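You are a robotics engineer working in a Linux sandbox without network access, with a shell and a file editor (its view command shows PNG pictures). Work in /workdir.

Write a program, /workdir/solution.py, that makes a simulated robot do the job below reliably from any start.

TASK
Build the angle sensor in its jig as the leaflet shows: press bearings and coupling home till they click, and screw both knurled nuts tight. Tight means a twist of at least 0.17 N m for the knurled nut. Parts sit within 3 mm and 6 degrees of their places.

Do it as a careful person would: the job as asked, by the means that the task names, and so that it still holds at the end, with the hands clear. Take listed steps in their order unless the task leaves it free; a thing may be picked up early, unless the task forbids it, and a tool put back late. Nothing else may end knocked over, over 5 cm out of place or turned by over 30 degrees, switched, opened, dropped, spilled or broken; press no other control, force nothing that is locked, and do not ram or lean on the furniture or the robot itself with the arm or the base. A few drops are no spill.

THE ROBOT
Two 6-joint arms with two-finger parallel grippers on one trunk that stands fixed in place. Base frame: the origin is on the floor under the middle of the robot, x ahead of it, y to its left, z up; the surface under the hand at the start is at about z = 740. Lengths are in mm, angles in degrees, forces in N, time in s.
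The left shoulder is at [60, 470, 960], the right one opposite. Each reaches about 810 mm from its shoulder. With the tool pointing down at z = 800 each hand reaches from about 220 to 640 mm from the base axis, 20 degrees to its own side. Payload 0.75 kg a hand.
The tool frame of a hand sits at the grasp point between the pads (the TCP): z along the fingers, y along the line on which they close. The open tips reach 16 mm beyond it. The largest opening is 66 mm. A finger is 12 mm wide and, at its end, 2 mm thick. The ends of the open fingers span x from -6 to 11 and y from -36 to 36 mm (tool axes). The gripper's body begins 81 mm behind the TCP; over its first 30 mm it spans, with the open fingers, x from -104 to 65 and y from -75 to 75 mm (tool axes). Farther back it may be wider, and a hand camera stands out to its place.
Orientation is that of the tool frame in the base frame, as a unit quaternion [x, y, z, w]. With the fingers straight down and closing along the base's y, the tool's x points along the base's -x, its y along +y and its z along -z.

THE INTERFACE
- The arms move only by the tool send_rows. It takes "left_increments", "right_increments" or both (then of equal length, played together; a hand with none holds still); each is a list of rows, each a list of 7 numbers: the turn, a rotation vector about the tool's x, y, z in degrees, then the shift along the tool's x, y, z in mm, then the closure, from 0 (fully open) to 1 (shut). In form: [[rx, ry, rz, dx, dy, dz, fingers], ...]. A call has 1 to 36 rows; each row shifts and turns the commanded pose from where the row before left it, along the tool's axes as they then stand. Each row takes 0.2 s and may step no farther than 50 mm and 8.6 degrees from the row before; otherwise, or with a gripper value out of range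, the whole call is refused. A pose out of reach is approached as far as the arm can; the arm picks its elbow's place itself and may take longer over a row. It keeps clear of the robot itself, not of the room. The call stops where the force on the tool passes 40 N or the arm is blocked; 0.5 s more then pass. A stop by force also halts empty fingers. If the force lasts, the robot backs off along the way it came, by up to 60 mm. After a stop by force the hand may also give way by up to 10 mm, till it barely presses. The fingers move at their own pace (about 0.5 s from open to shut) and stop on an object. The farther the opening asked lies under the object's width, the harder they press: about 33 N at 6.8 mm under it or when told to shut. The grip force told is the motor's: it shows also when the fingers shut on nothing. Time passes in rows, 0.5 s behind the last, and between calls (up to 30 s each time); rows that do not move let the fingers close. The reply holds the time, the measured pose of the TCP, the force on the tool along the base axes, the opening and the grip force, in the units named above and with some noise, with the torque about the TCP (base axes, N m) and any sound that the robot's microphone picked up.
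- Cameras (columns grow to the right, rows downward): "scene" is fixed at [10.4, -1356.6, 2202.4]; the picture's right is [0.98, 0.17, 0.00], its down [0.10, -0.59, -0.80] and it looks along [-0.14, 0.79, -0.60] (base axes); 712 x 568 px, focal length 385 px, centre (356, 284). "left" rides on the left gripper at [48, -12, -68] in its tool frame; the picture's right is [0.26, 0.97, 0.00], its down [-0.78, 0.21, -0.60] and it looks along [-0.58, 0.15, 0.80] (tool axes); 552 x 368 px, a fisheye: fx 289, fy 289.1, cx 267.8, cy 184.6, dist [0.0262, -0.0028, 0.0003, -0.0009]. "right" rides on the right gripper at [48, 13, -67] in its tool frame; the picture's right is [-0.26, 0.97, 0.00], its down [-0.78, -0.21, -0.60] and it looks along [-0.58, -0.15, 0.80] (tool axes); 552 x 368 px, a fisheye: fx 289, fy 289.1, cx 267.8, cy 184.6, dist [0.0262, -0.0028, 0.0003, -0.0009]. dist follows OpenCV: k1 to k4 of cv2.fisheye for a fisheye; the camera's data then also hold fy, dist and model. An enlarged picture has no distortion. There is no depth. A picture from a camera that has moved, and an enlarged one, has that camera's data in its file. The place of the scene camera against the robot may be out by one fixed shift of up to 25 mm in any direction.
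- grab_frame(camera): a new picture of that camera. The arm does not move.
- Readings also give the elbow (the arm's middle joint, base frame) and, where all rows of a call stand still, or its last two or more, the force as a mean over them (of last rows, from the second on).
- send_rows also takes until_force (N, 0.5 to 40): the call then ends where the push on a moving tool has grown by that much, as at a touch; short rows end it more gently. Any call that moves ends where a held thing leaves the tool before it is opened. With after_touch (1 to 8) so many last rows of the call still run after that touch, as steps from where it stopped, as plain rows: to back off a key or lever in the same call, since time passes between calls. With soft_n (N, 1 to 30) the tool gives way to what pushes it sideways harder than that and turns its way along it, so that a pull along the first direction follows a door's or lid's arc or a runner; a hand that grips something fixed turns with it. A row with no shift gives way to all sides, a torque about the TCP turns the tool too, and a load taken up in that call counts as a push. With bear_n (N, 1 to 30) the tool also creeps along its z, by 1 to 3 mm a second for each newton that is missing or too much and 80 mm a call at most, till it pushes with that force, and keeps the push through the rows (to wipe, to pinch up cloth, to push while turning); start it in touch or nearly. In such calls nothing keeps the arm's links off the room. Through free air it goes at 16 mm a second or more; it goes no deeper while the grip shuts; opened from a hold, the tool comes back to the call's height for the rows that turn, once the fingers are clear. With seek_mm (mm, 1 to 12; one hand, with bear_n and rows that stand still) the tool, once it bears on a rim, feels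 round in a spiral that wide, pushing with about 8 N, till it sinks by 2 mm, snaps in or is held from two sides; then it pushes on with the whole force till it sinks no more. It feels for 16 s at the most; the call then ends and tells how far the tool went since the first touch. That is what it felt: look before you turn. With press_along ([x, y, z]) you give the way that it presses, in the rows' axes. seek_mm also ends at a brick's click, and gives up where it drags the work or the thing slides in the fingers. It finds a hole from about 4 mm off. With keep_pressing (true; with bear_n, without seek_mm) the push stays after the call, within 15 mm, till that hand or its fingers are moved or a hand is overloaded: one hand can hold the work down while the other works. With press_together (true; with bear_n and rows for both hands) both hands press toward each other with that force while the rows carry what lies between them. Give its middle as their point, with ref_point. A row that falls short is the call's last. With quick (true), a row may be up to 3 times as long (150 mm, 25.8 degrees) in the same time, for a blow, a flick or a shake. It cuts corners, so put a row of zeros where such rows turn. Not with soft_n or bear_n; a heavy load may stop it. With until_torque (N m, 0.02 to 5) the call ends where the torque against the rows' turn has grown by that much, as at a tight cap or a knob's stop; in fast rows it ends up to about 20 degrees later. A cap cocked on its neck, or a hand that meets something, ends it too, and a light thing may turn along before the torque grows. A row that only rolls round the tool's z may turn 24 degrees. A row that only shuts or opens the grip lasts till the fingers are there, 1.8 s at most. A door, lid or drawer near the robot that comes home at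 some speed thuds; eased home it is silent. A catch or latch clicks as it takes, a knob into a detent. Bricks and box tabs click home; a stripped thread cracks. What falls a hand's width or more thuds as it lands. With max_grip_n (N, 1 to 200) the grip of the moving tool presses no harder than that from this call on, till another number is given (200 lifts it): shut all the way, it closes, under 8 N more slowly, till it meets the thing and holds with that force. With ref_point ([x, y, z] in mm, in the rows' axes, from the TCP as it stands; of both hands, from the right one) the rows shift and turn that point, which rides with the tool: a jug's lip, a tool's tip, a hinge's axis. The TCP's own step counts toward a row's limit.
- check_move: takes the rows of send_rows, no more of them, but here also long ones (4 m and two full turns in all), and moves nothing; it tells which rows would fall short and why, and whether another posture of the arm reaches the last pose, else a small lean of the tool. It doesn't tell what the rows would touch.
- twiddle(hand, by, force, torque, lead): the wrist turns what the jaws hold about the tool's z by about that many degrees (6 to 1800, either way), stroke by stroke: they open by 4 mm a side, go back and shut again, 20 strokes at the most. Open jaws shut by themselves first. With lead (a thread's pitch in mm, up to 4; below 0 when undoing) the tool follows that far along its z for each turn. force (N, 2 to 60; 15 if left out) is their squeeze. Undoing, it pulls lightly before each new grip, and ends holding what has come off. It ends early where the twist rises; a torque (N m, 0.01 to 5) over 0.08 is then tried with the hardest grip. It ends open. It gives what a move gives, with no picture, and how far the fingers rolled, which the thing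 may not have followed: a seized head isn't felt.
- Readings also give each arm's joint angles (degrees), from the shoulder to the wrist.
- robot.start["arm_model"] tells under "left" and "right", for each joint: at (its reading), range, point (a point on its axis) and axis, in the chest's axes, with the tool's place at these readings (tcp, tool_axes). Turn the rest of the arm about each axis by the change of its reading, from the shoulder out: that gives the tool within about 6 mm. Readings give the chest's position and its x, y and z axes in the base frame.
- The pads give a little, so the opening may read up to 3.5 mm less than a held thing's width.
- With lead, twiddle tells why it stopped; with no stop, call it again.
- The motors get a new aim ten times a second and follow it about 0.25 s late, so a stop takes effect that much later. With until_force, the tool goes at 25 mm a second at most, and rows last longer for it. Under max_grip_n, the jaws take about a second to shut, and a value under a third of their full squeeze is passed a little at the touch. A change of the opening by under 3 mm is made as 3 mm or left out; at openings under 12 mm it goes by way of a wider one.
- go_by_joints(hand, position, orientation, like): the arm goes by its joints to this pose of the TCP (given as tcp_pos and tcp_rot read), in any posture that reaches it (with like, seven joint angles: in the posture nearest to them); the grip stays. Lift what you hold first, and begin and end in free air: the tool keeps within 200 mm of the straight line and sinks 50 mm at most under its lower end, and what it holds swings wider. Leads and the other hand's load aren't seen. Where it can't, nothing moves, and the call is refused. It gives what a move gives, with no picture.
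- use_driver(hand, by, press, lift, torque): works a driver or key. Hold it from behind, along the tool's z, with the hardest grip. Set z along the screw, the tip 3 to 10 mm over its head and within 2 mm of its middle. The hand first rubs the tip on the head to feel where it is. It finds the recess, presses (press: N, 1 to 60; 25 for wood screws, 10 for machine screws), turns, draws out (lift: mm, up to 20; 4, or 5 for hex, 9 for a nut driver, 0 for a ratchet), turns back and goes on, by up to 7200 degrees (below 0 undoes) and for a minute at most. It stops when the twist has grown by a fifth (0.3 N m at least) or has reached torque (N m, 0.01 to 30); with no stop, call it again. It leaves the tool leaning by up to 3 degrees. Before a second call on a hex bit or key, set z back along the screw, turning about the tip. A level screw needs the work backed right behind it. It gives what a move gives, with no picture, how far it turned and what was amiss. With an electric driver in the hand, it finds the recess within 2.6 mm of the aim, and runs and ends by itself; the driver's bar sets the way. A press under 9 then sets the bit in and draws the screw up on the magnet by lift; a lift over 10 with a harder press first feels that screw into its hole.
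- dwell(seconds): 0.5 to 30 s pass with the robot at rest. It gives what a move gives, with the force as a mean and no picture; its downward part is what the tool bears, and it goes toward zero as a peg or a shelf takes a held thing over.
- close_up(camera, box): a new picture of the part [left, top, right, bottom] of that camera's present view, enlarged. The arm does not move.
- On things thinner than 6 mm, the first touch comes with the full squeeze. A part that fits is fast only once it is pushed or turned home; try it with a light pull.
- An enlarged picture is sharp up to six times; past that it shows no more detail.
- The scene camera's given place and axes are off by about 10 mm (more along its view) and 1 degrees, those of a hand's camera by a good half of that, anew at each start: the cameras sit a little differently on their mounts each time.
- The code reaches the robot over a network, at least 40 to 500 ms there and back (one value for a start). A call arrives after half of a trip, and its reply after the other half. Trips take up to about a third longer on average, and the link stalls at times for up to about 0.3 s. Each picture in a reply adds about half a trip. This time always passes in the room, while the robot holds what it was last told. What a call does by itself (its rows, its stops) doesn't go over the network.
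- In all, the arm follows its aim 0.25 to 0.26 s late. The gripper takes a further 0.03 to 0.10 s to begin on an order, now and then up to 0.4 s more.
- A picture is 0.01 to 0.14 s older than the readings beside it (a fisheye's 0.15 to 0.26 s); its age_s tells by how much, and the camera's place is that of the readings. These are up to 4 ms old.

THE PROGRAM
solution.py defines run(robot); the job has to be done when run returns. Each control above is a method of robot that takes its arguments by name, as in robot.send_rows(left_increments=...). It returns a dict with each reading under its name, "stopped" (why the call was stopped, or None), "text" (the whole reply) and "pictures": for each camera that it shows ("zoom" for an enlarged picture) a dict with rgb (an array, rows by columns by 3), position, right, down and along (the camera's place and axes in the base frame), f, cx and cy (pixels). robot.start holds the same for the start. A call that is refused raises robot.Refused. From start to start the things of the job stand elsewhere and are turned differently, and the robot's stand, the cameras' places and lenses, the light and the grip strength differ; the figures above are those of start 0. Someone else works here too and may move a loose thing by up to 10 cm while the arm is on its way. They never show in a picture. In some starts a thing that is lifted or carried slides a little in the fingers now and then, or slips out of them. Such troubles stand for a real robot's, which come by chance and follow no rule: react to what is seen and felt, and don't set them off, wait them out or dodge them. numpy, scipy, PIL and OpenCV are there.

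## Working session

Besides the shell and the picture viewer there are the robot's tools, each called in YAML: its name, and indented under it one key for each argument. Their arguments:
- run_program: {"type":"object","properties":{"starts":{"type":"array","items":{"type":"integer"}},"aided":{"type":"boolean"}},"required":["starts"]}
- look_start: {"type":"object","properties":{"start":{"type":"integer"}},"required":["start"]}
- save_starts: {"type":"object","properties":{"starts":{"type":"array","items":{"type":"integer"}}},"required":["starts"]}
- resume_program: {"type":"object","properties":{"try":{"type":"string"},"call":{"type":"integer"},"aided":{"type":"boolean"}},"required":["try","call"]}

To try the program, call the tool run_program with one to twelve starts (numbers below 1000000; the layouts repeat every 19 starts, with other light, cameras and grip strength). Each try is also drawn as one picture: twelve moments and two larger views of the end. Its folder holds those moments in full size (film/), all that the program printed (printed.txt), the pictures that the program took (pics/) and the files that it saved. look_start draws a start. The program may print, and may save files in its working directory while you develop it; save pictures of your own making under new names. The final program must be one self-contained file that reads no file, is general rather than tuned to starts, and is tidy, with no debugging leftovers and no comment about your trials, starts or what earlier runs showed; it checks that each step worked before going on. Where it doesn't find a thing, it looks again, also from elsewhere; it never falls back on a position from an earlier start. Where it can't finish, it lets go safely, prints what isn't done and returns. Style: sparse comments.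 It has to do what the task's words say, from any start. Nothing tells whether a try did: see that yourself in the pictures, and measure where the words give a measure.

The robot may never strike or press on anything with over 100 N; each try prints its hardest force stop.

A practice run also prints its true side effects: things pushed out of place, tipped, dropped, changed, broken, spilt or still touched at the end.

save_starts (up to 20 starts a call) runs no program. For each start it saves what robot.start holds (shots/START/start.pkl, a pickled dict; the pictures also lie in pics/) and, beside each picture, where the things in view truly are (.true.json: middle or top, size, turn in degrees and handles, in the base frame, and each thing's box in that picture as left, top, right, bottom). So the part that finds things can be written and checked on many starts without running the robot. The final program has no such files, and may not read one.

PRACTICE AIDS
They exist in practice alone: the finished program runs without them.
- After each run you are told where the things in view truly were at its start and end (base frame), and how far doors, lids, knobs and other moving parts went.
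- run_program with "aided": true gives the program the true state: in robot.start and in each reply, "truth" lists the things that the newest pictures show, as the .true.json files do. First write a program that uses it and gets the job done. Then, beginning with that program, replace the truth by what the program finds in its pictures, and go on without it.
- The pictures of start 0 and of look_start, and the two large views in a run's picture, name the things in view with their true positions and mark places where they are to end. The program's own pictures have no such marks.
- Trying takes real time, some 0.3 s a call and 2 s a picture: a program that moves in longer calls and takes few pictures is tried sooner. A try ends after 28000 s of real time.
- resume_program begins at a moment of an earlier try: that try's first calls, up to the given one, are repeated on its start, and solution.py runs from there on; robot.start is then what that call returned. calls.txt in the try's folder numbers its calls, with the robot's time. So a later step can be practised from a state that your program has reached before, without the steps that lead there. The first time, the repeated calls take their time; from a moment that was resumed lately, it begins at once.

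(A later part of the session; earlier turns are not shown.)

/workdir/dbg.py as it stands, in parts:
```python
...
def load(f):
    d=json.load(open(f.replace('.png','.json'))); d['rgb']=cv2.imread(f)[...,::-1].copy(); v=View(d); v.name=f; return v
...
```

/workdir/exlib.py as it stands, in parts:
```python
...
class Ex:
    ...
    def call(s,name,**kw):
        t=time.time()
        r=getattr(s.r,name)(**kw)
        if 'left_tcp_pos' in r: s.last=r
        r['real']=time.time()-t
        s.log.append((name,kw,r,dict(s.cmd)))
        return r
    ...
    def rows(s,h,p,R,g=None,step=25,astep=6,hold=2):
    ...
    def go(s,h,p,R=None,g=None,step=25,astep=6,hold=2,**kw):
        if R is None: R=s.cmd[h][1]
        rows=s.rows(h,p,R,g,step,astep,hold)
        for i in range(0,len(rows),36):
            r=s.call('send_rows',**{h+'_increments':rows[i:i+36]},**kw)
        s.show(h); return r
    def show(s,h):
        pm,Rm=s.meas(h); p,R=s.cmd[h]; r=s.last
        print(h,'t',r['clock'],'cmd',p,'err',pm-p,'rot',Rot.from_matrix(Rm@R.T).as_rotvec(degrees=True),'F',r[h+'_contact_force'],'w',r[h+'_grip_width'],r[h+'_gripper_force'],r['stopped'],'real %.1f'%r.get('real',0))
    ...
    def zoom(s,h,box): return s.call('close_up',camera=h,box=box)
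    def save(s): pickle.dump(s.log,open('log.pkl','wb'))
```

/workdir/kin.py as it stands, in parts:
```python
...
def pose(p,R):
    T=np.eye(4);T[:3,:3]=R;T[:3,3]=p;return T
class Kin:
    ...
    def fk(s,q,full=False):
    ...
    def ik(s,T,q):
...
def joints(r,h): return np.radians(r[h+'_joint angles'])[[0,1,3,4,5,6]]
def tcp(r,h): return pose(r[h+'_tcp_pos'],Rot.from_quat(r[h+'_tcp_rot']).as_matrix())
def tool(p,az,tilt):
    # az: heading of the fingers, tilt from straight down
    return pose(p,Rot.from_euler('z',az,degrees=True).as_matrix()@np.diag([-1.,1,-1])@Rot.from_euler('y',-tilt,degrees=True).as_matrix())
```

```bash
cd /workdir; cat c4.py c6.py c8.py; python -c "
import pickle
print(pickle.load(open('c4.pkl','rb')))
d=pickle.load(open('c7.pkl','rb')); print(type(d)); print(d[0] if isinstance(d,(list,tuple)) else list(d.keys()))"
```

```text
from dbg import *
from c3 import pics
def make(p):
    s=Shape(); Z=760
    s.box((-p['bx'],-p['by'],740),(p['bx'],p['by'],748))
    s.box((-p['px'],-p['py'],748),(p['px'],p['py'],Z-p['ch']))
    s.box((-p['tx'],-p['ty'],Z-1),(p['tx'],p['ty'],Z),edges=False)
    C=[(p['tx']*i,p['ty']*j,Z) for i,j in((1,1),(1,-1),(-1,-1),(-1,1))]
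    for a,b in zip(C,C[1:]+C[:1]): s.line(a,b,40)
    for a in np.radians(np.arange(0,360,60)):
        s.turned([(p['pr'],Z),(p['pr'],p['pz']-p['pc']),(p['pt'],p['pz'])],(36*np.cos(a),36*np.sin(a)))
    for y in(-1,1): s.turned([(p['sr'],Z),(p['sr'],p['sz']-1.5),(p['st'],p['sz'])],(0,y*p['ys']),rims=(0,2))
    s.turned([(p['ro'],Z),(p['ro'],p['rz'])]).circle(p['ri'],p['rz']).circle(p['r2'],p['z2'])
    for i in(-1,1):
      for j in(-1,1):
        for (xa,xb,ya,yb) in ((p['kx'],p['kx']+p['kw'],p['ky0'],p['ky']),(p['kx0'],p['kx']+p['kw'],p['ky'],p['ky']+p['kw'])):
            s.box((min(i*xa,i*xb),min(j*ya,j*yb),748),(max(i*xa,i*xb),max(j*ya,j*yb),p['kz']))
    return [(s,np.eye(4))]
if __name__=='__main__':
  fs=sorted(glob.glob('runs/004_start0/pics/*.png'))[-24:]
  G=[[load(fs[i]),load(fs[i+1])] for i in range(0,24,2)]
  p,Ts=pickle.load(open('c2.pkl','rb')); 
  Ts=[pose(apply(T,[0,0,758])*.985,T[:3,:3])@pose((0,0,-760)) for T in Ts]
  p=dict(bx=76.3,by=98.3,px=56,py=78,ch=1.5,tx=54.5,ty=76.5,pr=4.85,pz=790,pc=2.3,pt=3.45,sr=2.75,sz=819.3,st=2,ys=64,ro=19.3,rz=764,ri=16.8,r2=15.3,z2=762,kx=57.7,kw=6.6,ky=79.8,ky0=56.2,kx0=34.2,kz=756.2)
  c=np.array([0,0,770.])
  p,Ts=calib(make,p,[g[1:] for g in G],Ts,centre=c,spans=(3,3,3,3))
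  pickle.dump((p,Ts),open('c4.pkl','wb'))
  save([overlay(G[i][1],[(s,Ts[i]@B) for s,B in make(p)],scale=4,gamma=.7)[a:a+500,b:b+700] for i,a,b in ((7,50,550),(9,620,600),(10,200,700),(11,330,350))])
  # fisheye vs zoom
  for g,T in zip(G,Ts):
    T2,sh,sd=fit(g[:1],make(p),T,[8,8,8,3,3,3],c,reach=3); print(untwist(T2@inv(T),apply(T,c)),sh)
from dbg import *
from c3 import pics
from kin import tcp
import dbg
P0=dict(xa=8.2,ya=.3,yb=.3,zb=16,t=1.5,xd=16.5,yd=5.4,xo=17,yo=22.3,xe=-21,ye=5.1,cx=2.2,cy=2,cz=-2.4,fx=8,gx=-12,fy=5.2,gy=5.2)
def finger(p,side):
    s=Shape(); m=np.array([1,side,1])
    A=np.array([p['xa'],p['ya'],16]);B=np.array([-1.4,p['yb'],p['zb']]);A2=A+[0,p['t'],0];B2=B+[0,p['t'],0]
    D=np.array([p['xd'],p['yd'],-30]);O=np.array([p['xo'],p['yo'],-30]);E=np.array([p['xe'],p['ye'],-30]);C=np.array([p['cx'],p['cy'],p['cz']])
    s.line(A*m,B*m,14).line(A*m,D*m,50).line(A2*m,(A2+.8*(O-A2))*m,40).line(B*m,E*m,50)
    s.line(C*m,np.array([p['gx'],p['gy'],-30])*m,25).line(C*m,np.array([p['fx'],p['fy'],-30])*m,25)
    s.solid(np.array([A,B,A2,B2,D,O,E,E+[0,17,0]])*m)
    s.solid(np.array([(x,y,z) for x,z in((17.5,-36),(25,-41),(29.5,-47.6),(27,-54),(20,-58),(-27,-55),(-28,-47),(-21,-30),(16,-30)) for y in (6.5,25)])*m)
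    return s
def fingers(p,w): return [(finger(p,s),pose((0,s*w/2,0))) for s in(-1,1)]
def findmount(v,p):
    th=fingers(p,v.gap); T=inv(v.mount)
    sh=lattice(np.arange(-14,14.1,.8),np.arange(-14,14.1,.8),np.arange(-21,22,3))
    R=[fit([v],th,t,[8,8,8,.7,.7,.7],v.mount[:3,3],reach=10,prior=T) for t in search(v,th,T,np.tile(np.eye(3),(len(sh),1,1)),sh,count=150)]
    return max(R,key=lambda r:r[1])
def startviews():
    out=[]
    for s in range(19):
        d=pickle.load(open(f'shots/{s}/start.pkl','rb'))
        for h in('left','right'):
            v=View(d['pictures'][h]); v.gap=d[h+'_grip_width']; v.hand=h; v.mount=inv(tcp(d,h))@v.read; out.append(v)
    return out
if __name__=='__main__':
    S=startviews(); Ts=[]
    for v in S:
        T,sh,sd=findmount(v,P0); Ts.append(T); print(v.hand,round(sh,2),untwist(inv(T)@inv(v.mount),v.mount[:3,3]),sd)
    pickle.dump(Ts,open('c6.pkl','wb'))
    save([overlay(S[i],[(s,Ts[i]@B) for s,B in fingers(P0,65.9)],scale=1.4,gamma=.6) for i in (0,1,4,7)])
from c6 import *
fp,fT=pickle.load(open('c7.pkl','rb'))
V=pics(pickle.load(open('runs/005_start0/log.pkl','rb')))
for v in V: v.block=[(s,fT[v.hand=='right']@B) for s,B in fingers(fp,v.gap)]
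Z=746
def tray(p,a,b):
    s=Shape().box((-a,-b,740),(a,b,Z-1),edges=True)
    C=[((a-p['ch'])*i,(b-p['ch'])*j,Z) for i,j in((1,1),(1,-1),(-1,-1),(-1,1))]
    for a,b in zip(C,C[1:]+C[:1]): s.line(a,b,60)
    return s
def coils(p):
    coil=Shape().turned([(p['cr'],0),(p['cr'],p['cf']),(p['cw'],p['cf']),(p['cw'],p['ch2']-p['cf']),(p['cr'],p['ch2']-p['cf']),(p['cr'],p['ch2'])],rims=(0,1,4,5)).circle(p['cb'],p['ch2'])
    b=Shape().turned([(15,p['b0']),(15,p['bh']-1),(p['b1'],p['bh'])]).circle(p['b2'],p['bh']).circle(p['b3'],p['bh']).circle(p['b4'],p['bh'])
    return [(tray(p,p['ta'],p['tb']),np.eye(4))]+[(coil,pose((x,y,Z))) for x in(p['x0'],p['x1']) for y in(-68,0,68)]+[(b,pose((p['x2'],y,Z))) for y in(-40,40)]
pc=dict(ch=1,ta=105,tb=110,cr=13,cf=3,cw=12.3,ch2=26,cb=5.3,b0=1,bh=9,b1=14,b2=12,b3=8,b4=5,x0=-58,x1=4,x2=68)
def kit(p):
    nut=Shape().turned([(p['nr'],0),(p['nr'],p['nh'])]).circle(p['nb'],p['nh'])
    col=Shape().turned([(p['cr'],0),(p['cr'],p['chh'])]).circle(p['cb'],p['chh'])
    pil=Shape().turned([(p['pr'],0),(p['pr'],p['ph'])]).circle(p['pb'],p['ph']).circle(p['pb2'],p['ph']-1.2)
    cou=Shape().turned([(p['kr'],p['k0']),(p['kr'],p['kh']-1),(p['kr']-1,p['kh']),(p['ks'],p['kh']),(p['ks'],p['kt']-1),(p['ks']-1,p['kt'])])
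    ro=Shape().turned([(p['rr'],p['r0']),(p['rr'],p['r1']-1),(p['rr']-1,p['r1']),(p['rs'],p['r1']),(p['rs'],p['r2']-p['rc']),(p['rt'],p['r2'])])
    nest=Shape().turned([(p['er'],0),(p['er'],10)],rims=(0,))
    br=Shape().box((-p['ba'],-p['bb'],0),(p['ba'],p['bb'],p['bh'])).turned([(p['bo'],p['bh']),(p['bo'],p['bz'])]).circle(p['bi'],p['bz']).circle(p['bc'],p['bh'])
    for y in(-64,64): br.circle(p['bs'],p['bh'],(0,y))
    return [(tray(p,p['ta'],p['tb']),np.eye(4)),(nut,pose((p['x0'],p['y1'],Z))),(nut,pose((p['x0'],p['y2'],Z))),(col,pose((p['x0'],p['y3'],Z))),(cou,pose((p['x0'],p['y4'],Z))),
       (pil,pose((p['x1'],p['y5'],Z))),(pil,pose((p['x1'],p['y6'],Z))),(ro,pose((p['x1'],p['y7'],749))),(nest,pose((p['x1'],p['y7'],Z))),(br,pose((75,0,Z)))]
pk=dict(ch=1,ta=115,tb=120,nr=12.3,nh=11,nb=3,cr=9,chh=10,cb=6,pr=8,ph=42,pb=4.5,pb2=3.4,kr=12,k0=1,kh=21,ks=5,kt=26,rr=20.5,r0=11,r1=29,rs=4.8,r2=70,rc=1.5,rt=3.8,er=12,ba=20,bb=78,bh=8,bo=19,bz=12,bi=16,bc=6.5,bs=3.5,x0=-65,x1=5,y1=-88,y2=-32,y3=20,y4=78,y5=-85,y6=-30,y7=70)
c=np.array([0,0,755.]); ims=[]
for make,p,G,W in ((coils,pc,[V[16:18],V[18:20],V[20:22],V[22:24],V[24:26],V[26:29]],yawed((452,289,0),30)),(kit,pk,[V[i:i+2] for i in range(29,47,2)],yawed((565,-297,0),22))):
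    Ts=[]
    for g in G:
        v=g[0]; hand=v.hand=='right'; T0=fT[hand]@inv(v.tcp)@W
        R=[fit(g[:1],make(p),T,[8,8,8,3,3,3],c,v.block,reach=12) for T in swing(v,make(p),T0,v.block)]
        T,sh,sd=max(R,key=lambda r:r[1]); T,sh,sd=fit(g,make(p),T,[8,8,8,3,3,3],c,v.block,reach=8); Ts.append(T)
        print(round(sh,2),untwist(W@inv(T)@fT[hand]@inv(v.tcp),v.tcp[:3,3]))
    p,Ts=calib(make,p,G,Ts,centre=c,spans=(10,6,4,3))
    p,Ts=calib(make,p,[g[1:] for g in G],Ts,centre=c,spans=(4,3,3))
    for i in ((3,) if make is coils else (4,5,8)): ims.append(overlay(G[i][1],[(s,Ts[i]@B) for s,B in make(p)],G[i][1].block,scale=1.6,gamma=.7))
save(ims)
({'bx': np.float64(76.62256995517167), 'by': np.float64(98.52057826844297), 'px': np.float64(55.95480327762839), 'py': np.float64(78.00709344022502), 'ch': np.float64(1.586994991980583), 'tx': np.float64(54.51956916203599), 'ty': np.float64(76.57075168212421), 'pr': np.float64(4.864758326619392), 'pz': np.float64(790.013647397085), 'pc': np.float64(2.288030149026937), 'pt': np.float64(3.4521663464155026), 'sr': np.float64(2.777333381338981), 'sz': np.float64(819.3465041032365), 'st': np.float64(1.972761559796609), 'ys': np.float64(64.07193902871902), 'ro': np.float64(18.944488619738106), 'rz': np.float64(763.930237015767), 'ri': np.float64(16.13483660252303), 'r2': np.float64(15.3), 'z2': np.float64(762.0), 'kx': np.float64(57.75983610702173), 'kw': np.float64(6.565379320971122), 'ky': np.float64(79.82185108051196), 'ky0': np.float64(56.22564083405737), 'kx0': np.float64(34.297644713202445), 'kz': np.float64(756.2422609003405)}, [array([[ 4.74116588e-01,  8.74828514e-01, -9.94411004e-02,
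         6.44425653e+01],
       [ 5.35071346e-01, -1.96591615e-01,  8.21614503e-01,
        -6.94759927e+02],
       [ 6.99222508e-01, -4.42749149e-01, -5.61303016e-01,
         6.49982653e+02],
       [ 0.00000000e+00,  0.00000000e+00,  0.00000000e+00,
         1.00000000e+00]]), array([[ 5.02423050e-01,  8.48233693e-01, -1.67543071e-01,
         1.36391933e+02],
       [ 3.62553874e-01, -3.07658331e-02,  9.31454858e-01,
        -7.95160027e+02],
       [ 7.84936791e-01, -5.28727780e-01, -3.22987875e-01,
         3.78611069e+02],
       [ 0.00000000e+00,  0.00000000e+00,  0.00000000e+00,
         1.00000000e+00]]), array([[ 5.02001646e-01,  8.48910015e-01, -1.65366663e-01,
         1.38328955e+02],
       [ 3.63054054e-01, -3.33000989e-02,  9.31172840e-01,
        -7.86790298e+02],
       [ 7.84975224e-01, -5.27487335e-01, -3.24916927e-01,
         3.48083651e+02],
       [ 0.00000000e+00,  0.00000000e+00,  0.00000000e+00,
         1.00000000e+00]]), array([[-6.34608609e-02,  9.88318909e-01, -1.38558481e-01,
         1.08301268e+02],
       [ 3.35903496e-01,  1.51890608e-01,  9.29568763e-01,
        -7.53938241e+02],
       [ 9.39756118e-01,  1.24489560e-02, -3.41618885e-01,
         4.05989884e+02],
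       [ 0.00000000e+00,  0.00000000e+00,  0.00000000e+00,
         1.00000000e+00]]), array([[ 9.06614079e-01,  3.89036253e-01, -1.63406569e-01,
         1.26373402e+02],
       [ 2.73305724e-01, -2.46351762e-01,  9.29846649e-01,
        -7.90426427e+02],
       [ 3.21488560e-01, -8.87672013e-01, -3.29671811e-01,
         3.90665261e+02],
       [ 0.00000000e+00,  0.00000000e+00,  0.00000000e+00,
         1.00000000e+00]]), array([[ 4.96616027e-01,  8.52897041e-01, -1.61056385e-01,
         1.06073056e+02],
       [ 3.88848579e-01, -5.27263112e-02,  9.19791671e-01,
        -7.13501487e+02],
       [ 7.75995686e-01, -5.19409832e-01, -3.57832534e-01,
         4.56733414e+02],
       [ 0.00000000e+00,  0.00000000e+00,  0.00000000e+00,
         1.00000000e+00]]), array([[-4.90910397e-01,  8.68011894e-01,  7.45810611e-02,
        -5.01913233e+01],
       [ 4.98036222e-01,  2.09364659e-01,  8.41502443e-01,
        -7.23766410e+02],
       [ 7.14819491e-01,  4.50246368e-01, -5.35080652e-01,
         6.42994883e+02],
       [ 0.00000000e+00,  0.00000000e+00,  0.00000000e+00,
         1.00000000e+00]]), array([[-5.12903110e-01,  8.47715672e-01,  1.35309052e-01,
        -1.17455980e+02],
       [ 3.37653930e-01,  5.43029719e-02,  9.39702618e-01,
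        -8.08379212e+02],
       [ 7.89252953e-01,  5.27664028e-01, -3.14086692e-01,
         3.88212180e+02],
       [ 0.00000000e+00,  0.00000000e+00,  0.00000000e+00,
         1.00000000e+00]]), array([[-5.13360595e-01,  8.46982409e-01,  1.38136521e-01,
        -1.24801716e+02],
       [ 3.35084440e-01,  4.96460917e-02,  9.40879208e-01,
        -8.03587787e+02],
       [ 7.90050200e-01,  5.29297708e-01, -3.09296973e-01,
         3.51924175e+02],
       [ 0.00000000e+00,  0.00000000e+00,  0.00000000e+00,
         1.00000000e+00]]), array([[ 3.73053834e-02,  9.91267358e-01,  1.26480568e-01,
        -1.07055948e+02],
       [ 3.21753643e-01, -1.31743444e-01,  9.37613064e-01,
        -7.70296778e+02],
       [ 9.46088210e-01,  5.71756862e-03, -3.23858623e-01,
         4.10272897e+02],
       [ 0.00000000e+00,  0.00000000e+00,  0.00000000e+00,
         1.00000000e+00]]), array([[-9.11540811e-01,  3.92620302e-01,  1.22240123e-01,
        -9.46696499e+01],
       [ 2.35331934e-01,  2.54308768e-01,  9.38054333e-01,
        -8.04648899e+02],
       [ 3.37212440e-01,  8.83841812e-01, -3.24208916e-01,
         4.03966557e+02],
       [ 0.00000000e+00,  0.00000000e+00,  0.00000000e+00,
         1.00000000e+00]]), array([[-5.16165877e-01,  8.47017565e-01,  1.27019813e-01,
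        -8.67705757e+01],
       [ 3.53814187e-01,  7.58119912e-02,  9.32238201e-01,
        -7.36897804e+02],
       [ 7.79992506e-01,  5.26130960e-01, -3.38818394e-01,
         4.62302606e+02],
       [ 0.00000000e+00,  0.00000000e+00,  0.00000000e+00,
         1.00000000e+00]])])
<class 'tuple'>
{'xa': np.float64(8.488431538747754), 'ya': np.float64(0.11004195378540935), 'yb': np.float64(-0.007486991639773744), 'zb': np.float64(15.759964345284692), 't': np.float64(1.5137040989851223), 'xd': np.float64(17.316626374765267), 'yd': np.float64(4.88671169089727), 'xo': np.float64(17.58046416433076), 'yo': np.float64(22.097860175383783), 'xe': np.float64(-17.6289147784507), 'ye': np.float64(4.445205572418728), 'cx': np.float64(2.201456704025162), 'cy': np.float64(1.865294949079759), 'cz': np.float64(-1.696204179898408), 'fx': np.float64(7.803274258730066), 'gx': np.float64(-7.776745297543793), 'fy': np.float64(4.681650274209053), 'gy': np.float64(4.5898621957962025)}
```

View /workdir/start0/pics/000_scene.png

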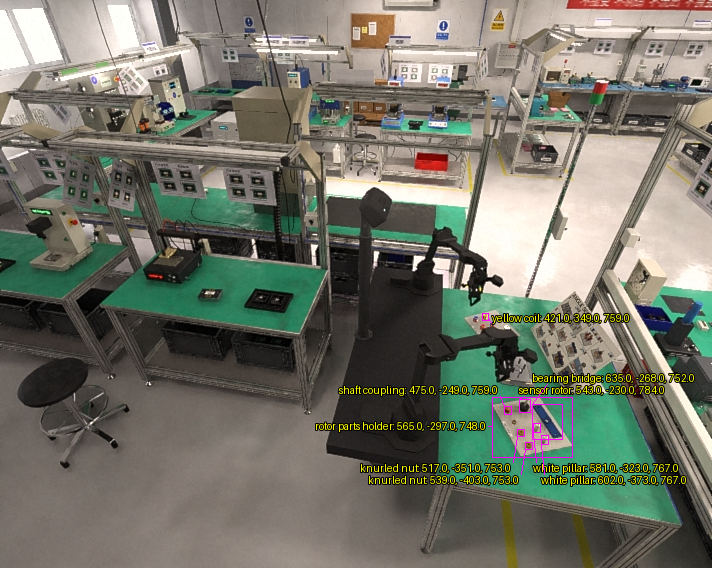

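```bash
cd /workdir; ls runs runs/005_start0 runs/005_start0/pics | head -120; cat shots/0/pics/000_left.true.json | head -c 3000; python - <<'E'
import pickle
d=pickle.load(open('shots/0/start.pkl','rb'))
print(d['arm_model']); print(d['text'])
E
```

```text
runs:
002_start0
003_start0
004_start0
005_start0

runs/005_start0:
calls.txt
film
film.png
log.pkl
pics
printed.txt
solution.py

runs/005_start0/pics:
000_left.json
000_left.png
000_right.json
000_right.png
000_scene.json
000_scene.png
004_left.json
004_left.png
005_zoom.json
005_zoom.png
007_left.json
007_left.png
008_zoom.json
008_zoom.png
010_left.json
010_left.png
011_zoom.json
011_zoom.png
014_left.json
014_left.png
015_zoom.json
015_zoom.png
018_right.json
018_right.png
019_zoom.json
019_zoom.png
022_right.json
022_right.png
023_zoom.json
023_zoom.png
025_right.json
025_right.png
026_zoom.json
026_zoom.png
028_right.json
028_right.png
029_zoom.json
029_zoom.png
032_left.json
032_left.png
033_zoom.json
033_zoom.png
035_left.json
035_left.png
036_zoom.json
036_zoom.png
039_left.json
039_left.png
040_zoom.json
040_zoom.png
042_left.json
042_left.png
043_zoom.json
043_zoom.png
046_left.json
046_left.png
047_zoom.json
047_zoom.png
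049_left.json
049_left.png
050_zoom.json
050_zoom.png
051_zoom.json
051_zoom.png
055_right.json
055_right.png
056_zoom.json
056_zoom.png
059_right.json
059_right.png
060_zoom.json
060_zoom.png
062_right.json
062_right.png
063_zoom.json
063_zoom.png
066_right.json
066_right.png
067_zoom.json
067_zoom.png
069_right.json
069_right.png
070_zoom.json
070_zoom.png
072_right.json
072_right.png
074_zoom.json
074_zoom.png
076_right.json
076_right.png
077_zoom.json
077_zoom.png
080_right.json
080_right.png
081_zoom.json
081_zoom.png
083_right.json
083_right.png
084_zoom.json
084_zoom.png
087_left.json
087_left.png
088_zoom.json
088_zoom.png
{"time_s": 0.0, "things": [{"name": "red coil", "centre": [402.0, 259.0, 759.0], "size": [26.0, 26.0, 26.0], "yaw": -60.0, "tilt": 0, "foot_top_z": [746.0, 772.0], "box": [342, 136, 362, 160]}, {"name": "yellow coil", "centre": [421.0, 349.0, 759.0], "size": [26.0, 26.0, 26.0], "yaw": -60.0, "tilt": 0, "foot_top_z": [746.0, 772.0], "box": [384, 161, 403, 177]}, {"name": "blue coil", "centre": [368.0, 318.0, 759.0], "size": [26.0, 26.0, 26.0], "yaw": -60.0, "tilt": 0, "foot_top_z": [746.0, 772.0], "box": [382, 129, 404, 151]}, {"name": "red coil", "centre": [490.0, 232.0, 759.0], "size": [26.0, 26.0, 26.0], "yaw": -60.0, "tilt": 0, "foot_top_z": [746.0, 772.0], "box": [306, 177, 324, 199]}, {"name": "yellow coil", "centre": [437.0, 201.0, 759.0], "size": [26.0, 26.0, 26.0], "yaw": -60.0, "tilt": 0, "foot_top_z": [746.0, 772.0], "box": [300, 145, 318, 168]}, {"name": "blue coil", "centre": [456.0, 291.0, 759.0], "size": [26.0, 26.0, 26.0], "yaw": -60.0, "tilt": 0, "foot_top_z": [746.0, 772.0], "box": [345, 168, 364, 191]}, {"name": "sensor rotor", "centre": [543.0, -230.0, 784.0], "size": [41.0, 41.0, 70.0], "yaw": -68.0, "tilt": 0, "foot_top_z":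 [749.0, 819.0]}, {"name": "brass collar", "centre": [497.0, -303.0, 751.0], "size": [18.0, 18.0, 10.0], "yaw": -68.0, "tilt": 0, "foot_top_z": [746.0, 756.0], "box": [17, 114, 28, 128]}, {"name": "bearing bridge", "centre": [635.0, -268.0, 752.0], "size": [156.0, 40.0, 12.0], "yaw": -68.0, "tilt": 0, "foot_top_z": [746.0, 758.0]}, {"name": "white pillar", "centre": [581.0, -323.0, 767.0], "size": [16.0, 16.0, 42.0], "yaw": -68.0, "tilt": 0, "foot_top_z": [746.0, 788.0]}, {"name": "white pillar", "centre": [602.0, -373.0, 767.0], "size": [16.0, 16.0, 42.0], "yaw": -68.0, "tilt": 0, "foot_top_z": [746.0, 788.0]}, {"name": "knurled nut", "centre": [517.0, -351.0, 753.0], "size": [25.0, 25.0, 14.0], "yaw": -68.0, "tilt": 0, "foot_top_z": [746.0, 760.0], "box": [-2, 119, 12, 135]}, {"name": "ball bearing", "centre": [531.0, 289.0, 750.0], "size": [30.0, 30.0, 9.0], "yaw": -60.0, "tilt": 0, "foot_top_z": [746.0, 755.0], "box": [325, 201, 342, 216]}, {"name": "knurled nut", "centre": [539.0, -403.0, 753.0], "size": [25.0, 25.0, 14.0], "yaw": -68.0, "tilt": 0, "foot_top_z": [746.0, 760.0], "box": [-17, 124, -3, 140]}, {"name": "shaft coupling", "centre": [475.0, -249.0, 759.0], "size": [24.0, 24.0, 26.0], "yaw": -68.0, "tilt": 0, "foot_top_z": [746.0, 772.0], "box": [32, 105, 52, 126]}, {"name": "rotor parts holder", "centre": [565.0, -297.0, 748.0], "size": [240.0, 230.0, 16.0], "yaw": -68.0, "tilt": 0, "foot_top_z": [740.0, 756.0], "box": [-28, 75, 76, 149]}]}{'left': {'at': [60.58, 18.23, 0.0, 62.04, 0.01, 100.38, 60.49], 'range': [[-175.0, 175.0], [-104.0, 70.0], [0.0, 0.0], [2.0, 178.0], [-175.0, 175.0], [-105.0, 126.0], [-175.0, 175.0]], 'point': [[60.0, 470.0, -48.0], [60.0, 470.0, 0.0], [60.0, 470.0, 0.0], [133.9, 339.0, 266.3], [230.7, 167.3, 300.1], [279.1, 81.4, 317.0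], [278.5, 82.5, 212.3]], 'axis': [[0.0, 0.0, -1.0], [0.871, 0.4912, 0.0], [0.0, 0.0, 0.0], [0.871, 0.4912, 0.0], [-0.4841, 0.8585, -0.1691], [0.8711, 0.4912, -0.0002], [0.0057, -0.0098, 0.9999]], 'slides': [False, False, False, False, False, False, False], 'tcp': [278.1, 83.4, 117.3], 'tool_axes': [[-1.0, 0.0008, 0.0049], [0.0009, 1.0, 0.0098], [-0.0049, 0.0098, -0.9999]]}, 'right': {'at': [30.8, 3.27, 0.0, 95.54, 0.02, 81.8, 30.74], 'range': [[-175.0, 175.0], [-104.0, 70.0], [0.0, 0.0], [2.0, 178.0], [-175.0, 175.0], [-105.0, 126.0], [-175.0, 175.0]], 'point': [[60.0, -470.0, -48.1], [60.0, -470.0, 0.0], [60.0, -470.0, 0.0], [125.8, -430.8, 296.1], [295.5, -329.6, 265.5], [380.4, -279.0, 250.2], [379.4, -279.6, 145.4]], 'axis': [[0.0, 0.0, 1.0], [-0.512, 0.859, 0.0], [0.0, 0.0, 0.0], [-0.512, 0.859, 0.0], [0.8488, 0.506, -0.1532], [-0.512, 0.859, 0.0003], [-0.0093, -0.0052, -0.9999]], 'slides': [False, False, False, False, False, False, False], 'tcp': [378.6, -280.0, 50.4], 'tool_axes': [[-1.0, -0.0001, 0.0085], [-0.0001, 1.0, -0.0052], [-0.0085, -0.0052, -1.0]]}}
clock: 0.0
left_tcp_pos: [278.1, 83.6, 1077.3]
left_tcp_rot: [0.0, 1.0, 0.005, -0.003]
left_contact_force: [-0.3, 0.4, -0.1]
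left_torque: [0.0, 0.03, 0.03]
left_grip_width: 65.9
left_gripper_force: 0.0
left_joint angles: [60.6, 18.2, 0.0, 62.0, 0.0, 100.4, 60.5]
left_elbow: [133.9, 339.0, 1226.1]
right_tcp_pos: [378.7, -280.0, 1010.4]
right_tcp_rot: [0.0, 1.0, -0.003, -0.004]
right_contact_force: [0.1, 0.3, 0.0]
right_torque: [0.0, -0.01, -0.02]
right_grip_width: 65.9
right_gripper_force: 0.1
right_joint angles: [30.8, 3.3, 0.0, 95.5, 0.0, 81.8, 30.7]
right_elbow: [126.1, -431.1, 1256.0]
chest position: [-0.0, -0.1, 960.0]
chest axes: [[1.0, 0.0, 0.0], [0.0, 1.0, 0.0], [0.0, 0.0, 1.0]]
```

```bash
cd /workdir; cat mont.py; ls runs/005_start0/pics | tail -12; python mont.py 3 552 runs/005_start0/pics/{050,063,067,070,074,084}_zoom.png runs/005_start0/pics/09[1-9]_zoom.png
```

```text
import sys,glob
from PIL import Image,ImageDraw
def mont(fs,out,cols=3,w=552,h=None):
    ims=[Image.open(f).convert('RGB') if isinstance(f,str) else Image.fromarray(f) for f in fs]
    ims=[i.resize((w,int(i.height*w/i.width)),Image.LANCZOS) if i.width!=w else i for i in ims]
    if h: ims=[i.resize((int(i.width*h/i.height),h),Image.LANCZOS) if i.height>h else i for i in ims]
    rows=[ims[i:i+cols] for i in range(0,len(ims),cols)]
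    W=Image.new('RGB',(w*cols,sum(max(i.height for i in r) for r in rows))); y=0;k=0
    for r in rows:
        for j,i in enumerate(r):
            W.paste(i,(j*w,y))
            ImageDraw.Draw(W).text((j*w+3,y+3),fs[k].split('/')[-1] if isinstance(fs[k],str) else str(k),fill=(255,0,255)); k+=1
        y+=max(i.height for i in r)
    W.save(out)
if __name__=='__main__':
    mont(sys.argv[3:],'pics/a.png',int(sys.argv[1]),int(sys.argv[2]))
090_right.json
090_right.png
091_zoom.json
091_zoom.png
094_right.json
094_right.png
095_zoom.json
095_zoom.png
097_right.json
097_right.png
098_zoom.json
098_zoom.png
```

View /workdir/pics/a.png

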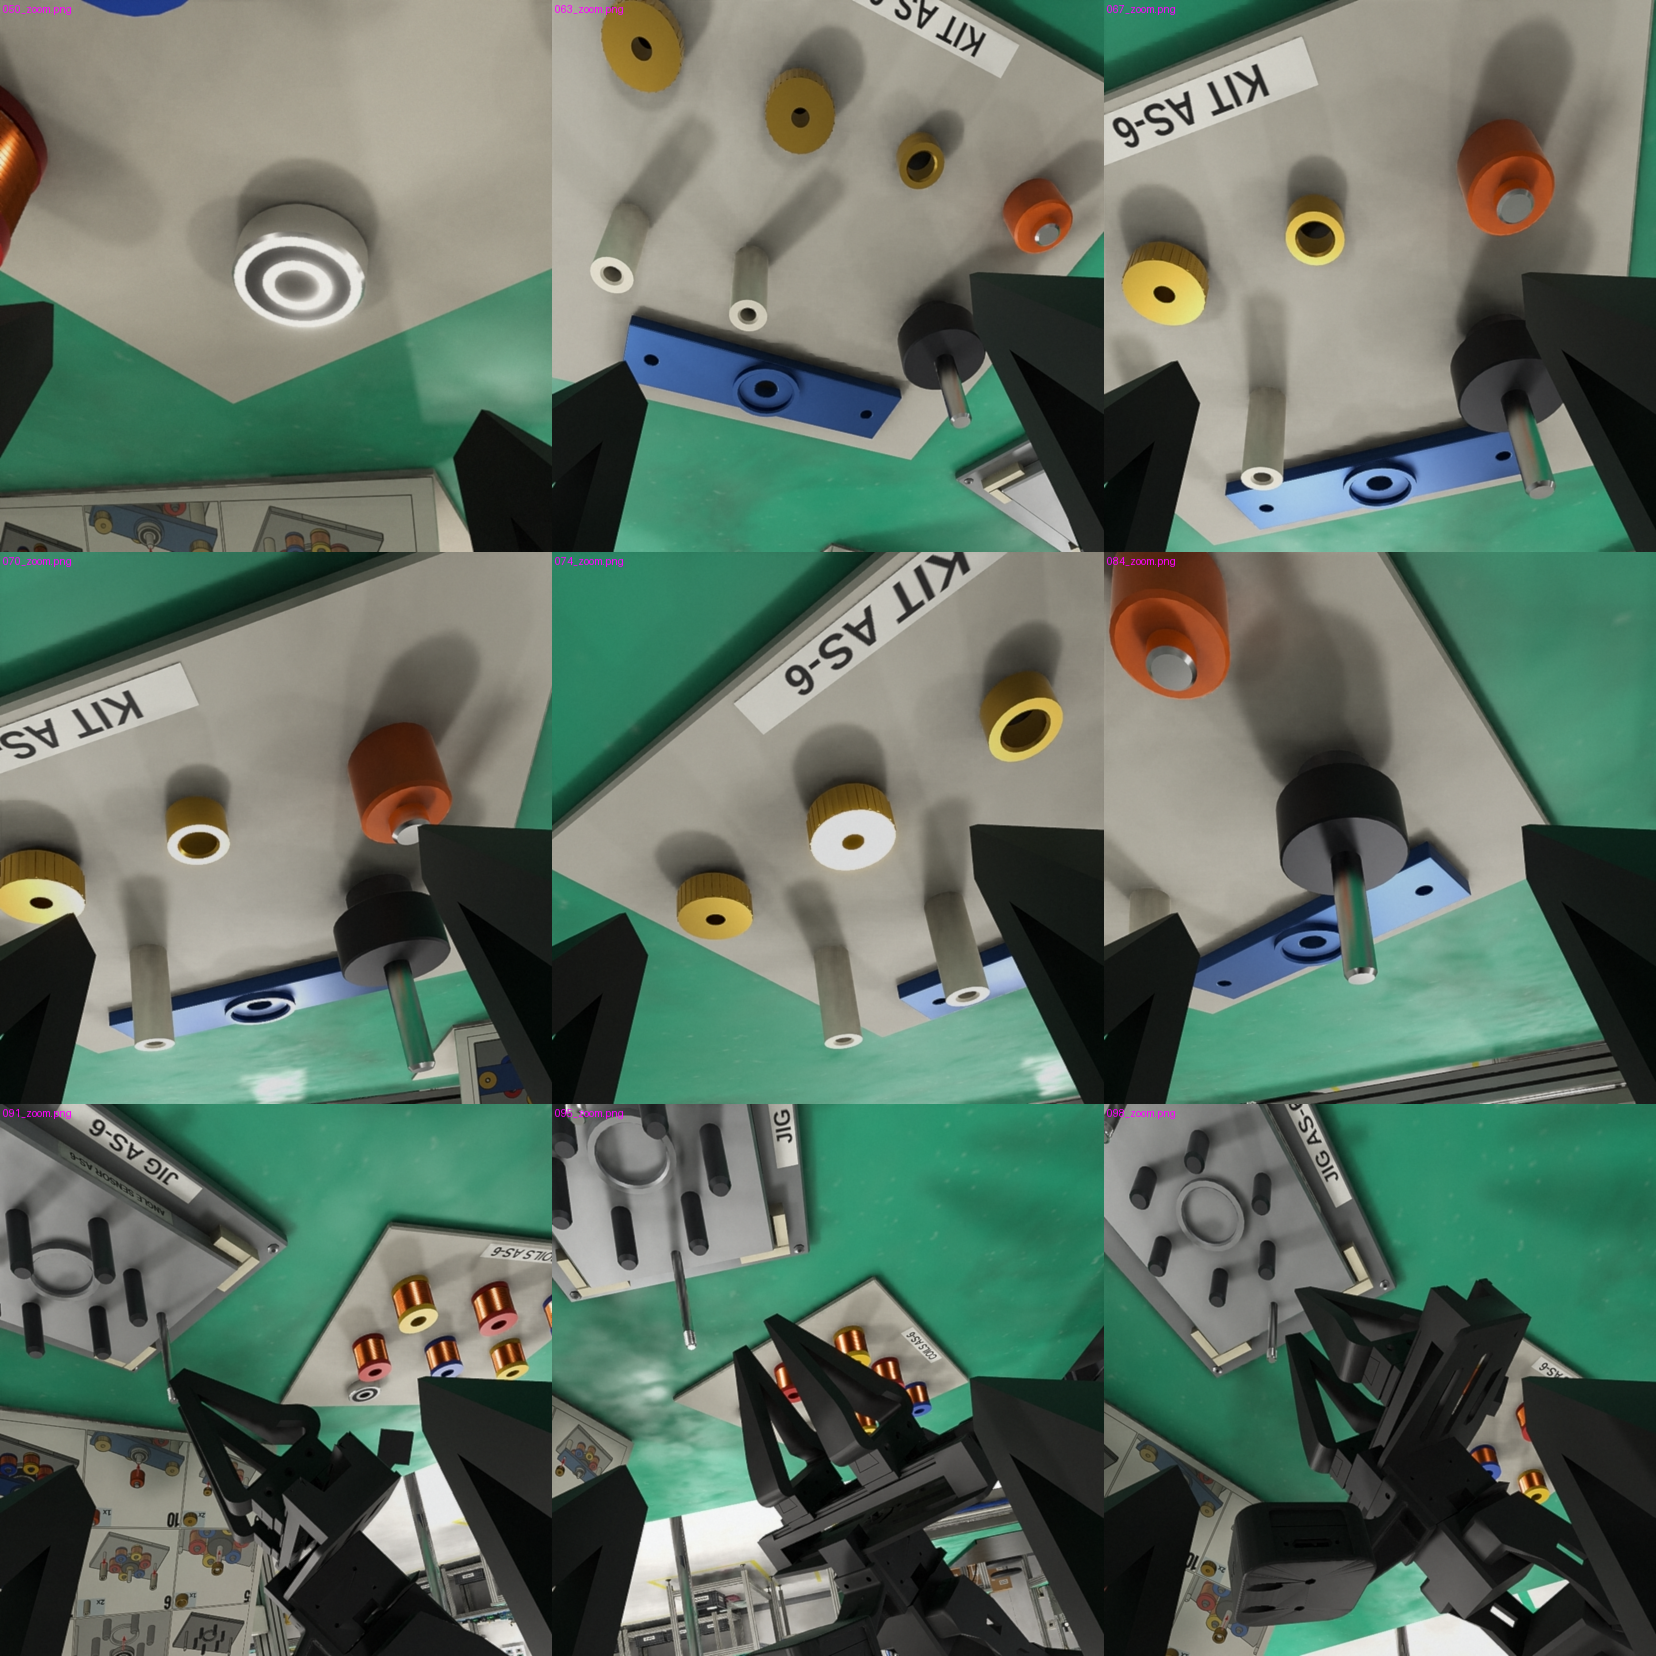

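```bash
cd /workdir; cat > id1.py <<'E'
from kin import *
import pickle
np.set_printoptions(precision=2,suppress=True,linewidth=200)
for run in ('003','004','005'):
    L=pickle.load(open(f'runs/{run}_start0/log.pkl','rb'))
    K={h:Kin(L[0][2],h) for h in('left','right')}
    prev={h:joints(L[0][2],h) for h in K}
    for n,kw,r,c in L:
        if n!='send_rows': continue
        h='left' if 'left_increments' in kw else 'right'
        if h!='left' or run=='003': continue
        q=joints(r,h); qm,e=K[h].ik(tcp(r,h),q); qc,e2=K[h].ik(pose(*c[h]),q)
        _,J,_,_=K[h].fk(qm,True); J[:3]/=1000
        F=r.get(h+'_mean force',r[h+'_contact_force'])
        tau=J.T@np.r_[F,r[h+'_torque']]
        print(np.degrees(qm).round(),'dir',np.sign(np.round(np.degrees(qm-prev[h]))),'err',np.degrees(qc-qm),'tau',tau,'*' if any('reach' in k for k in r) else '')
        prev[h]=qm
print(r['text'])
E
python id1.py
```

```text
[46. 30. 77.  0. 72. 46.] dir [-1.  1.  1.  0. -1. -1.] err [ 0.24  0.44  0.1  -0.33  0.43  0.22] tau [-0.03 -0.85 -0.69  0.05 -0.06  0.02] 
[46. 30. 78.  0. 72. 46.] dir [0. 0. 0. 0. 0. 0.] err [ 0.2   0.37 -0.15 -0.25  0.52  0.16] tau [ 0.01 -0.6  -0.5   0.04 -0.02  0.01] 
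[ 46.  30.  77.   0.  73. -44.] dir [ 0.  0.  0.  0.  1. -1.] err [ 0.05  0.33  0.16 -0.36 -0.14  0.15] tau [-0.01 -0.12  0.52  0.04  0.38  0.03] 
[ 46.  30.  77.   0.  73. -44.] dir [0. 0. 0. 0. 0. 0.] err [-0.01  0.36  0.17 -0.12 -0.41  0.02] tau [-0.05  0.45  0.99 -0.05  0.51 -0.02] 
[44. 37. 68.  0. 56.  0.] dir [-1.  1. -1.  0. -1.  1.] err [ 0.14  0.55 -0.17 -0.5  -0.73  0.32] tau [ 0.06  0.47  1.68 -0.01  1.22 -0.03] 
[44. 43. 68.  0. 33. -0.] dir [ 0.  1.  1.  0. -1.  0.] err [ 0.26  0.71 -0.42 -0.82  0.02  0.83] tau [-0.1  -0.73 -0.36  0.02  0.    0.04] 
[44. 51. 57.  0. 37.  0.] dir [ 0.  1. -1.  0.  1.  0.] err [ 0.25  0.45 -0.37 -0.61  0.05  0.6 ] tau [-0.08  0.62  1.71  0.02  1.09  0.02] 
[ 55.  51.  59. -32.  50.  61.] dir [ 1.  0.  1. -1.  1.  1.] err [ 0.04 -1.59 -0.11 -0.17 -0.1   0.09] tau [-0.22  1.17  0.9   0.18  0.24  0.04] 
[ 35.  51.  54.  31.  53. -60.] dir [-1.  0. -1.  1.  1. -1.] err [-0.12 -0.06  0.76  0.01 -0.61 -0.15] tau [ 0.81  0.27  1.46 -0.12  1.2  -0.08] 
[44. 36. 92.  0. 18.  0.] dir [ 1. -1.  1. -1. -1.  1.] err [ 0.05 -1.9   0.4  -0.99 -0.25  0.65] tau [-0.18  0.51 -1.09  0.03 -0.57  0.05] 
[ 37.  12. 111.   4.  39.  -9.] dir [-1. -1.  1.  1.  1. -1.] err [ 0.02 -1.65  1.01 -0.54 -0.24  0.36] tau [-0.07  0.28 -1.24 -0.04 -0.91 -0.04] 
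[ 29.   3. 119.  -1.  48.   9.] dir [-1. -1.  1. -1. -1. -1.] err [ 0.11 -0.61  0.28 -0.9   0.22  0.88] tau [ 0.06 -0.24 -1.06 -0.01 -0.46 -0.01] 
[ 29.   3. 119.  -1.  48.   9.] dir [0. 0. 0. 0. 0. 0.] err [ 0.12 -0.58  0.22 -0.9   0.25  0.89] tau [ 0.1  -0.19 -0.88  0.02 -0.39  0.  ] 
[ 29.   3. 119.  -1.  48.   9.] dir [0. 0. 0. 0. 0. 0.] err [ 0.16 -0.57  0.14 -0.91  0.32  0.93] tau [ 0.08 -0.21 -0.97 -0.02 -0.41 -0.03] 
[ 29.   3. 119.  -1.  48.   9.] dir [0. 0. 0. 0. 0. 0.] err [ 0.26 -0.51  0.03 -1.07  0.4   1.13] tau [ 0.18 -0.16 -0.93  0.04 -0.41 -0.01] 
[ 29.   3. 119.  -1.  48.  10.] dir [0. 0. 0. 0. 0. 1.] err [ 0.13 -0.49  0.03 -0.7   0.3   0.3 ] tau [-0.06  0.2   0.18 -0.03 -0.08  0.  ] 
[ 28.   9. 103.   1.  67.   8.] dir [ 0.  1. -1.  1.  1. -1.] err [ 0.19  0.62 -0.59 -0.63  0.39  0.58] tau [ 0.19  0.21  1.24  0.02  0.65 -0.02] 
[ 41.  13. 109. -17.  54.  81.] dir [ 1.  1.  1. -1. -1.  1.] err [ 0.19  0.64  0.35 -0.79  0.06  0.35] tau [-0.02 -0.6  -0.36 -0.07  0.04 -0.01] 
[ 18.   9. 119.  16.  41. -54.] dir [-1. -1.  1.  1. -1. -1.] err [ 0.11  0.31 -0.18 -1.11 -0.08  0.83] tau [ 0.21  0.27  1.23 -0.01  0.57  0.04] 
[ 45.   5. 136. -54.  25.  92.] dir [ 1. -1.  1. -1. -1.  1.] err [ 0.19  0.76  0.38 -0.09  0.62  0.31] tau [ 0.06 -0.53 -0.51 -0.1  -0.06 -0.02] 
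[ 27.  22. 111. -21.  32.  53.] dir [-1.  1. -1.  1.  1. -1.] err [-0.14  0.9  -0.55 -1.34  0.38  1.24] tau [-0.1   0.04  1.1   0.05  0.53 -0.02] 
[ 18.  25. 114.  30.  14. -40.] dir [-1.  1.  1.  1. -1. -1.] err [-0.32  0.59  0.35 -1.44 -0.87  1.22] tau [ 0.13 -0.62 -0.05 -0.04  0.14 -0.06] 
[ 37.   6. 107.   0.  69.  17.] dir [ 1. -1. -1. -1.  1.  1.] err [ 0.12 -1.07 -0.78 -0.23  0.68  0.24] tau [-0.06  0.81  0.42 -0.08 -0.24 -0.01] 
[44. 39. 79.  0. 27.  0.] dir [ 1.  1. -1.  0. -1. -1.] err [ 0.08  0.59 -0.4  -0.53 -0.33  0.41] tau [-0.02 -0.2   0.95 -0.02  0.69 -0.01] 
1.88 times; it has an f, cx and cy of its own
```

```bash
cd /workdir; cat > ex4.py <<'E'
def run(robot):
    e=Ex(robot); h='left'; K=Kin(robot.start,h)
    try:
        T=tool([500,30,850],-44,30); e.go(h,T[:3,3],T[:3,:3],hold=4)
        print(e.last['text'])
        q0,_=K.ik(T,joints(e.last,h))
        seq=np.r_[np.arange(0,-2.6,-.25),np.arange(-2.5,2.1,.25),np.arange(2,-2.6,-.25),np.arange(-2.5,0.1,.5)]
        for i,a in enumerate(seq):
            F=K.fk(q0+np.radians(a)*np.array([.5,1,-1,1,1,1]))
            e.call('send_rows',left_increments=e.rows(h,F[:3,3],F[:3,:3],hold=2))
            if i%2==0: e.zoom(h,[150,40,390,260])
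        for i in range(4): e.call('dwell',seconds=2)
        print(e.last['text'])
        for k in range(3):
          for d in ([0,0,20],[0,0,-20],[20,0,0],[-20,0,0],[0,20,0],[0,-20,0]):
            e.go(h,T[:3,3]+d,T[:3,:3],hold=0,step=(25,8,3)[k]); e.go(h,T[:3,3],T[:3,:3],hold=0,step=(25,8,3)[k]); e.call('dwell',seconds=1); e.show(h)
    finally:
        e.save()
E
cat kin.py exlib.py ex4.py > solution.py
```

```text
(no output)
```

run_program:
  starts: [0]
  aided: true

```text
start 0: the program ran to its end; ended at 161 s after 142 calls; force stops 0; side effects: none; picture: runs/006_start0/film.png
truly, at the start (base frame, mm): red coil middle [402.0, 259.0, 759.0], turned -60.0 degrees; yellow coil middle [421.0, 349.0, 759.0], turned -60.0 degrees; blue coil middle [368.0, 318.0, 759.0], turned -60.0 degrees; red coil middle [490.0, 232.0, 759.0], turned -60.0 degrees; yellow coil middle [437.0, 201.0, 759.0], turned -60.0 degrees; blue coil middle [456.0, 291.0, 759.0], turned -60.0 degrees; sensor rotor middle [543.0, -230.0, 784.0], turned -68.0 degrees; brass collar middle [497.0, -303.0, 751.0], turned -68.0 degrees; bearing bridge middle [635.0, -268.0, 752.0], turned -68.0 degrees; white pillar middle [581.0, -323.0, 767.0], turned -68.0 degrees; white pillar middle [602.0, -373.0, 767.0], turned -68.0 degrees; knurled nut middle [517.0, -351.0, 753.0], turned -68.0 degrees; ball bearing middle [531.0, 289.0, 750.0], turned -60.0 degrees; knurled nut middle [539.0, -403.0, 753.0], turned -68.0 degrees; shaft coupling middle [475.0, -249.0, 759.0], turned -68.0 degrees; rotor parts holder middle [565.0, -297.0, 748.0], turned -68.0 degrees
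truly, at the end (base frame, mm): red coil middle [402.0, 259.0, 759.0], turned -60.0 degrees; yellow coil middle [421.0, 349.0, 759.0], turned -60.0 degrees; blue coil middle [368.0, 318.0, 759.0], turned -60.0 degrees; red coil middle [490.0, 232.0, 759.0], turned -60.0 degrees; yellow coil middle [437.0, 201.0, 759.0], turned -60.0 degrees; blue coil middle [456.0, 291.0, 759.0], turned -60.0 degrees; sensor rotor middle [543.0, -230.0, 784.0], turned -68.0 degrees; brass collar middle [497.0, -303.0, 751.0], turned -68.0 degrees; bearing bridge middle [635.0, -268.0, 752.0], turned -68.0 degrees; white pillar middle [581.0, -323.0, 767.0], turned -68.0 degrees; white pillar middle [602.0, -373.0, 767.0], turned -68.0 degrees; knurled nut middle [517.0, -351.0, 753.0], turned -68.0 degrees; ball bearing middle [531.0, 289.0, 750.0], turned -60.0 degrees; knurled nut middle [539.0, -403.0, 753.0], turned -68.0 degrees; shaft coupling middle [475.0, -249.0, 759.0], turned -68.0 degrees; stator plate middle [540.0, 0.0, 784.0], turned -90.0 degrees
ft t 125.8 cmd [500.  30. 850.] err [ -3.   0. -22.] rot [ 1.22  1.67 -0.12] F [5.0, -5.7, -1.3] w 65.9 0.1 None real 0.5
left t 127.3 cmd [500.  30. 850.] err [ -3.1   0.3 -21.7] rot [ 1.22  1.67 -0.12] F [4.9, -4.8, -1.0] w 65.9 0.0 None real 0.8
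left t 129.5 cmd [500.  30. 870.] err [ -5.    2.7 -25.6] rot [ 1.45  1.94 -0.12] F [0.7, -0.6, -2.8] w 65.9 0.0 None real 0.9
left t 131.5 cmd [500.  30. 850.] err [-1.3 -1.3 -3.5] rot [ 0.03  0.59 -0.21] F [3.6, -2.4, 0.2] w 65.9 0.0 None real 0.8
left t 133.1 cmd [500.  30. 850.] err [-1.4 -1.1 -3.8] rot [ 0.03  0.59 -0.21] F [2.8, -2.2, 0.3] w 65.9 0.1 None real 0.6
left t 135.1 cmd [500.  30. 830.] err [ 0.5 -3.1  7. ] rot [-0.6  -0.02 -0.16] F [0.2, -0.1, 1.6] w 65.9 0.0 None real 1.0
left t 137.0 cmd [500.  30. 850.] err [ -3.2   1.  -16. ] rot [ 0.72  1.33 -0.24] F [-2.0, 2.8, -0.6] w 65.9 0.0 None real 0.8
left t 138.6 cmd [500.  30. 850.] err [ -3.1   0.8 -15.1] rot [ 0.68  1.23 -0.23] F [-1.0, 1.2, -1.3] w 65.9 0.0 None real 0.6
left t 140.6 cmd [520.  30. 850.] err [-2.  -2.9  3.5] rot [-0.39  0.14 -0.25] F [-5.1, 3.9, 0.8] w 65.9 0.0 None real 0.8
left t 142.6 cmd [500.  30. 850.] err [ -1.6   1.2 -21.7] rot [ 1.13  1.83 -0.05] F [6.0, -4.8, -2.2] w 65.9 0.0 None real 0.9
left t 144.2 cmd [500.  30. 850.] err [ -2.4   0.7 -21.6] rot [ 1.23  1.79 -0.03] F [5.1, -4.3, -2.1] w 65.9 0.1 None real 0.6
left t 146.2 cmd [480.  30. 850.] err [ -2.5   1.4 -19.9] rot [ 1.19  1.69 -0.02] F [4.0, -4.6, -2.6] w 65.9 0.2 None real 0.8
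left t 148.2 cmd [500.  30. 850.] err [-1.1 -1.7  3.9] rot [-0.46  0.04 -0.14] F [-4.0, 3.6, 0.6] w 65.9 0.0 None real 0.7
left t 149.8 cmd [500.  30. 850.] err [-0.8 -1.8  4. ] rot [-0.46  0.04 -0.14] F [-3.9, 4.4, 0.3] w 65.9 0.0 None real 0.7
left t 151.8 cmd [500.  50. 850.] err [ -3.5   0.  -21.2] rot [ 1.26  1.78 -0.13] F [4.1, -5.0, -0.7] w 65.9 0.0 None real 0.7
left t 153.8 cmd [500.  30. 850.] err [ 0.3 -1.   3.7] rot [-0.49  0.06 -0.04] F [-4.6, 5.2, -0.1] w 65.9 0.1 None real 0.7
left t 155.3 cmd [500.  30. 850.] err [ 0.4 -1.2  3.7] rot [-0.49  0.06 -0.04] F [-3.6, 3.9, 0.7] w 65.9 0.0 None real 0.5
left t 157.3 cmd [500.  10. 850.] err [-0.1  0.   5. ] rot [-0.45  0.16 -0.05] F [-4.6, 5.4, 0.5] w 65.9 0.1 None real 0.7
left t 159.3 cmd [500.  30. 850.] err [ -3.4  -0.2 -21.7] rot [ 1.26  1.78 -0.13] F [5.3, -4.1, -1.9] w 65.9 0.0 None real 0.9
left t 160.9 cmd [500.  30. 850.] err [ -3.5   0.  -21.3] rot [ 1.26  1.78 -0.13] F [4.1, -4.8, -1.1] w 65.9 0.0 None real 0.6
```

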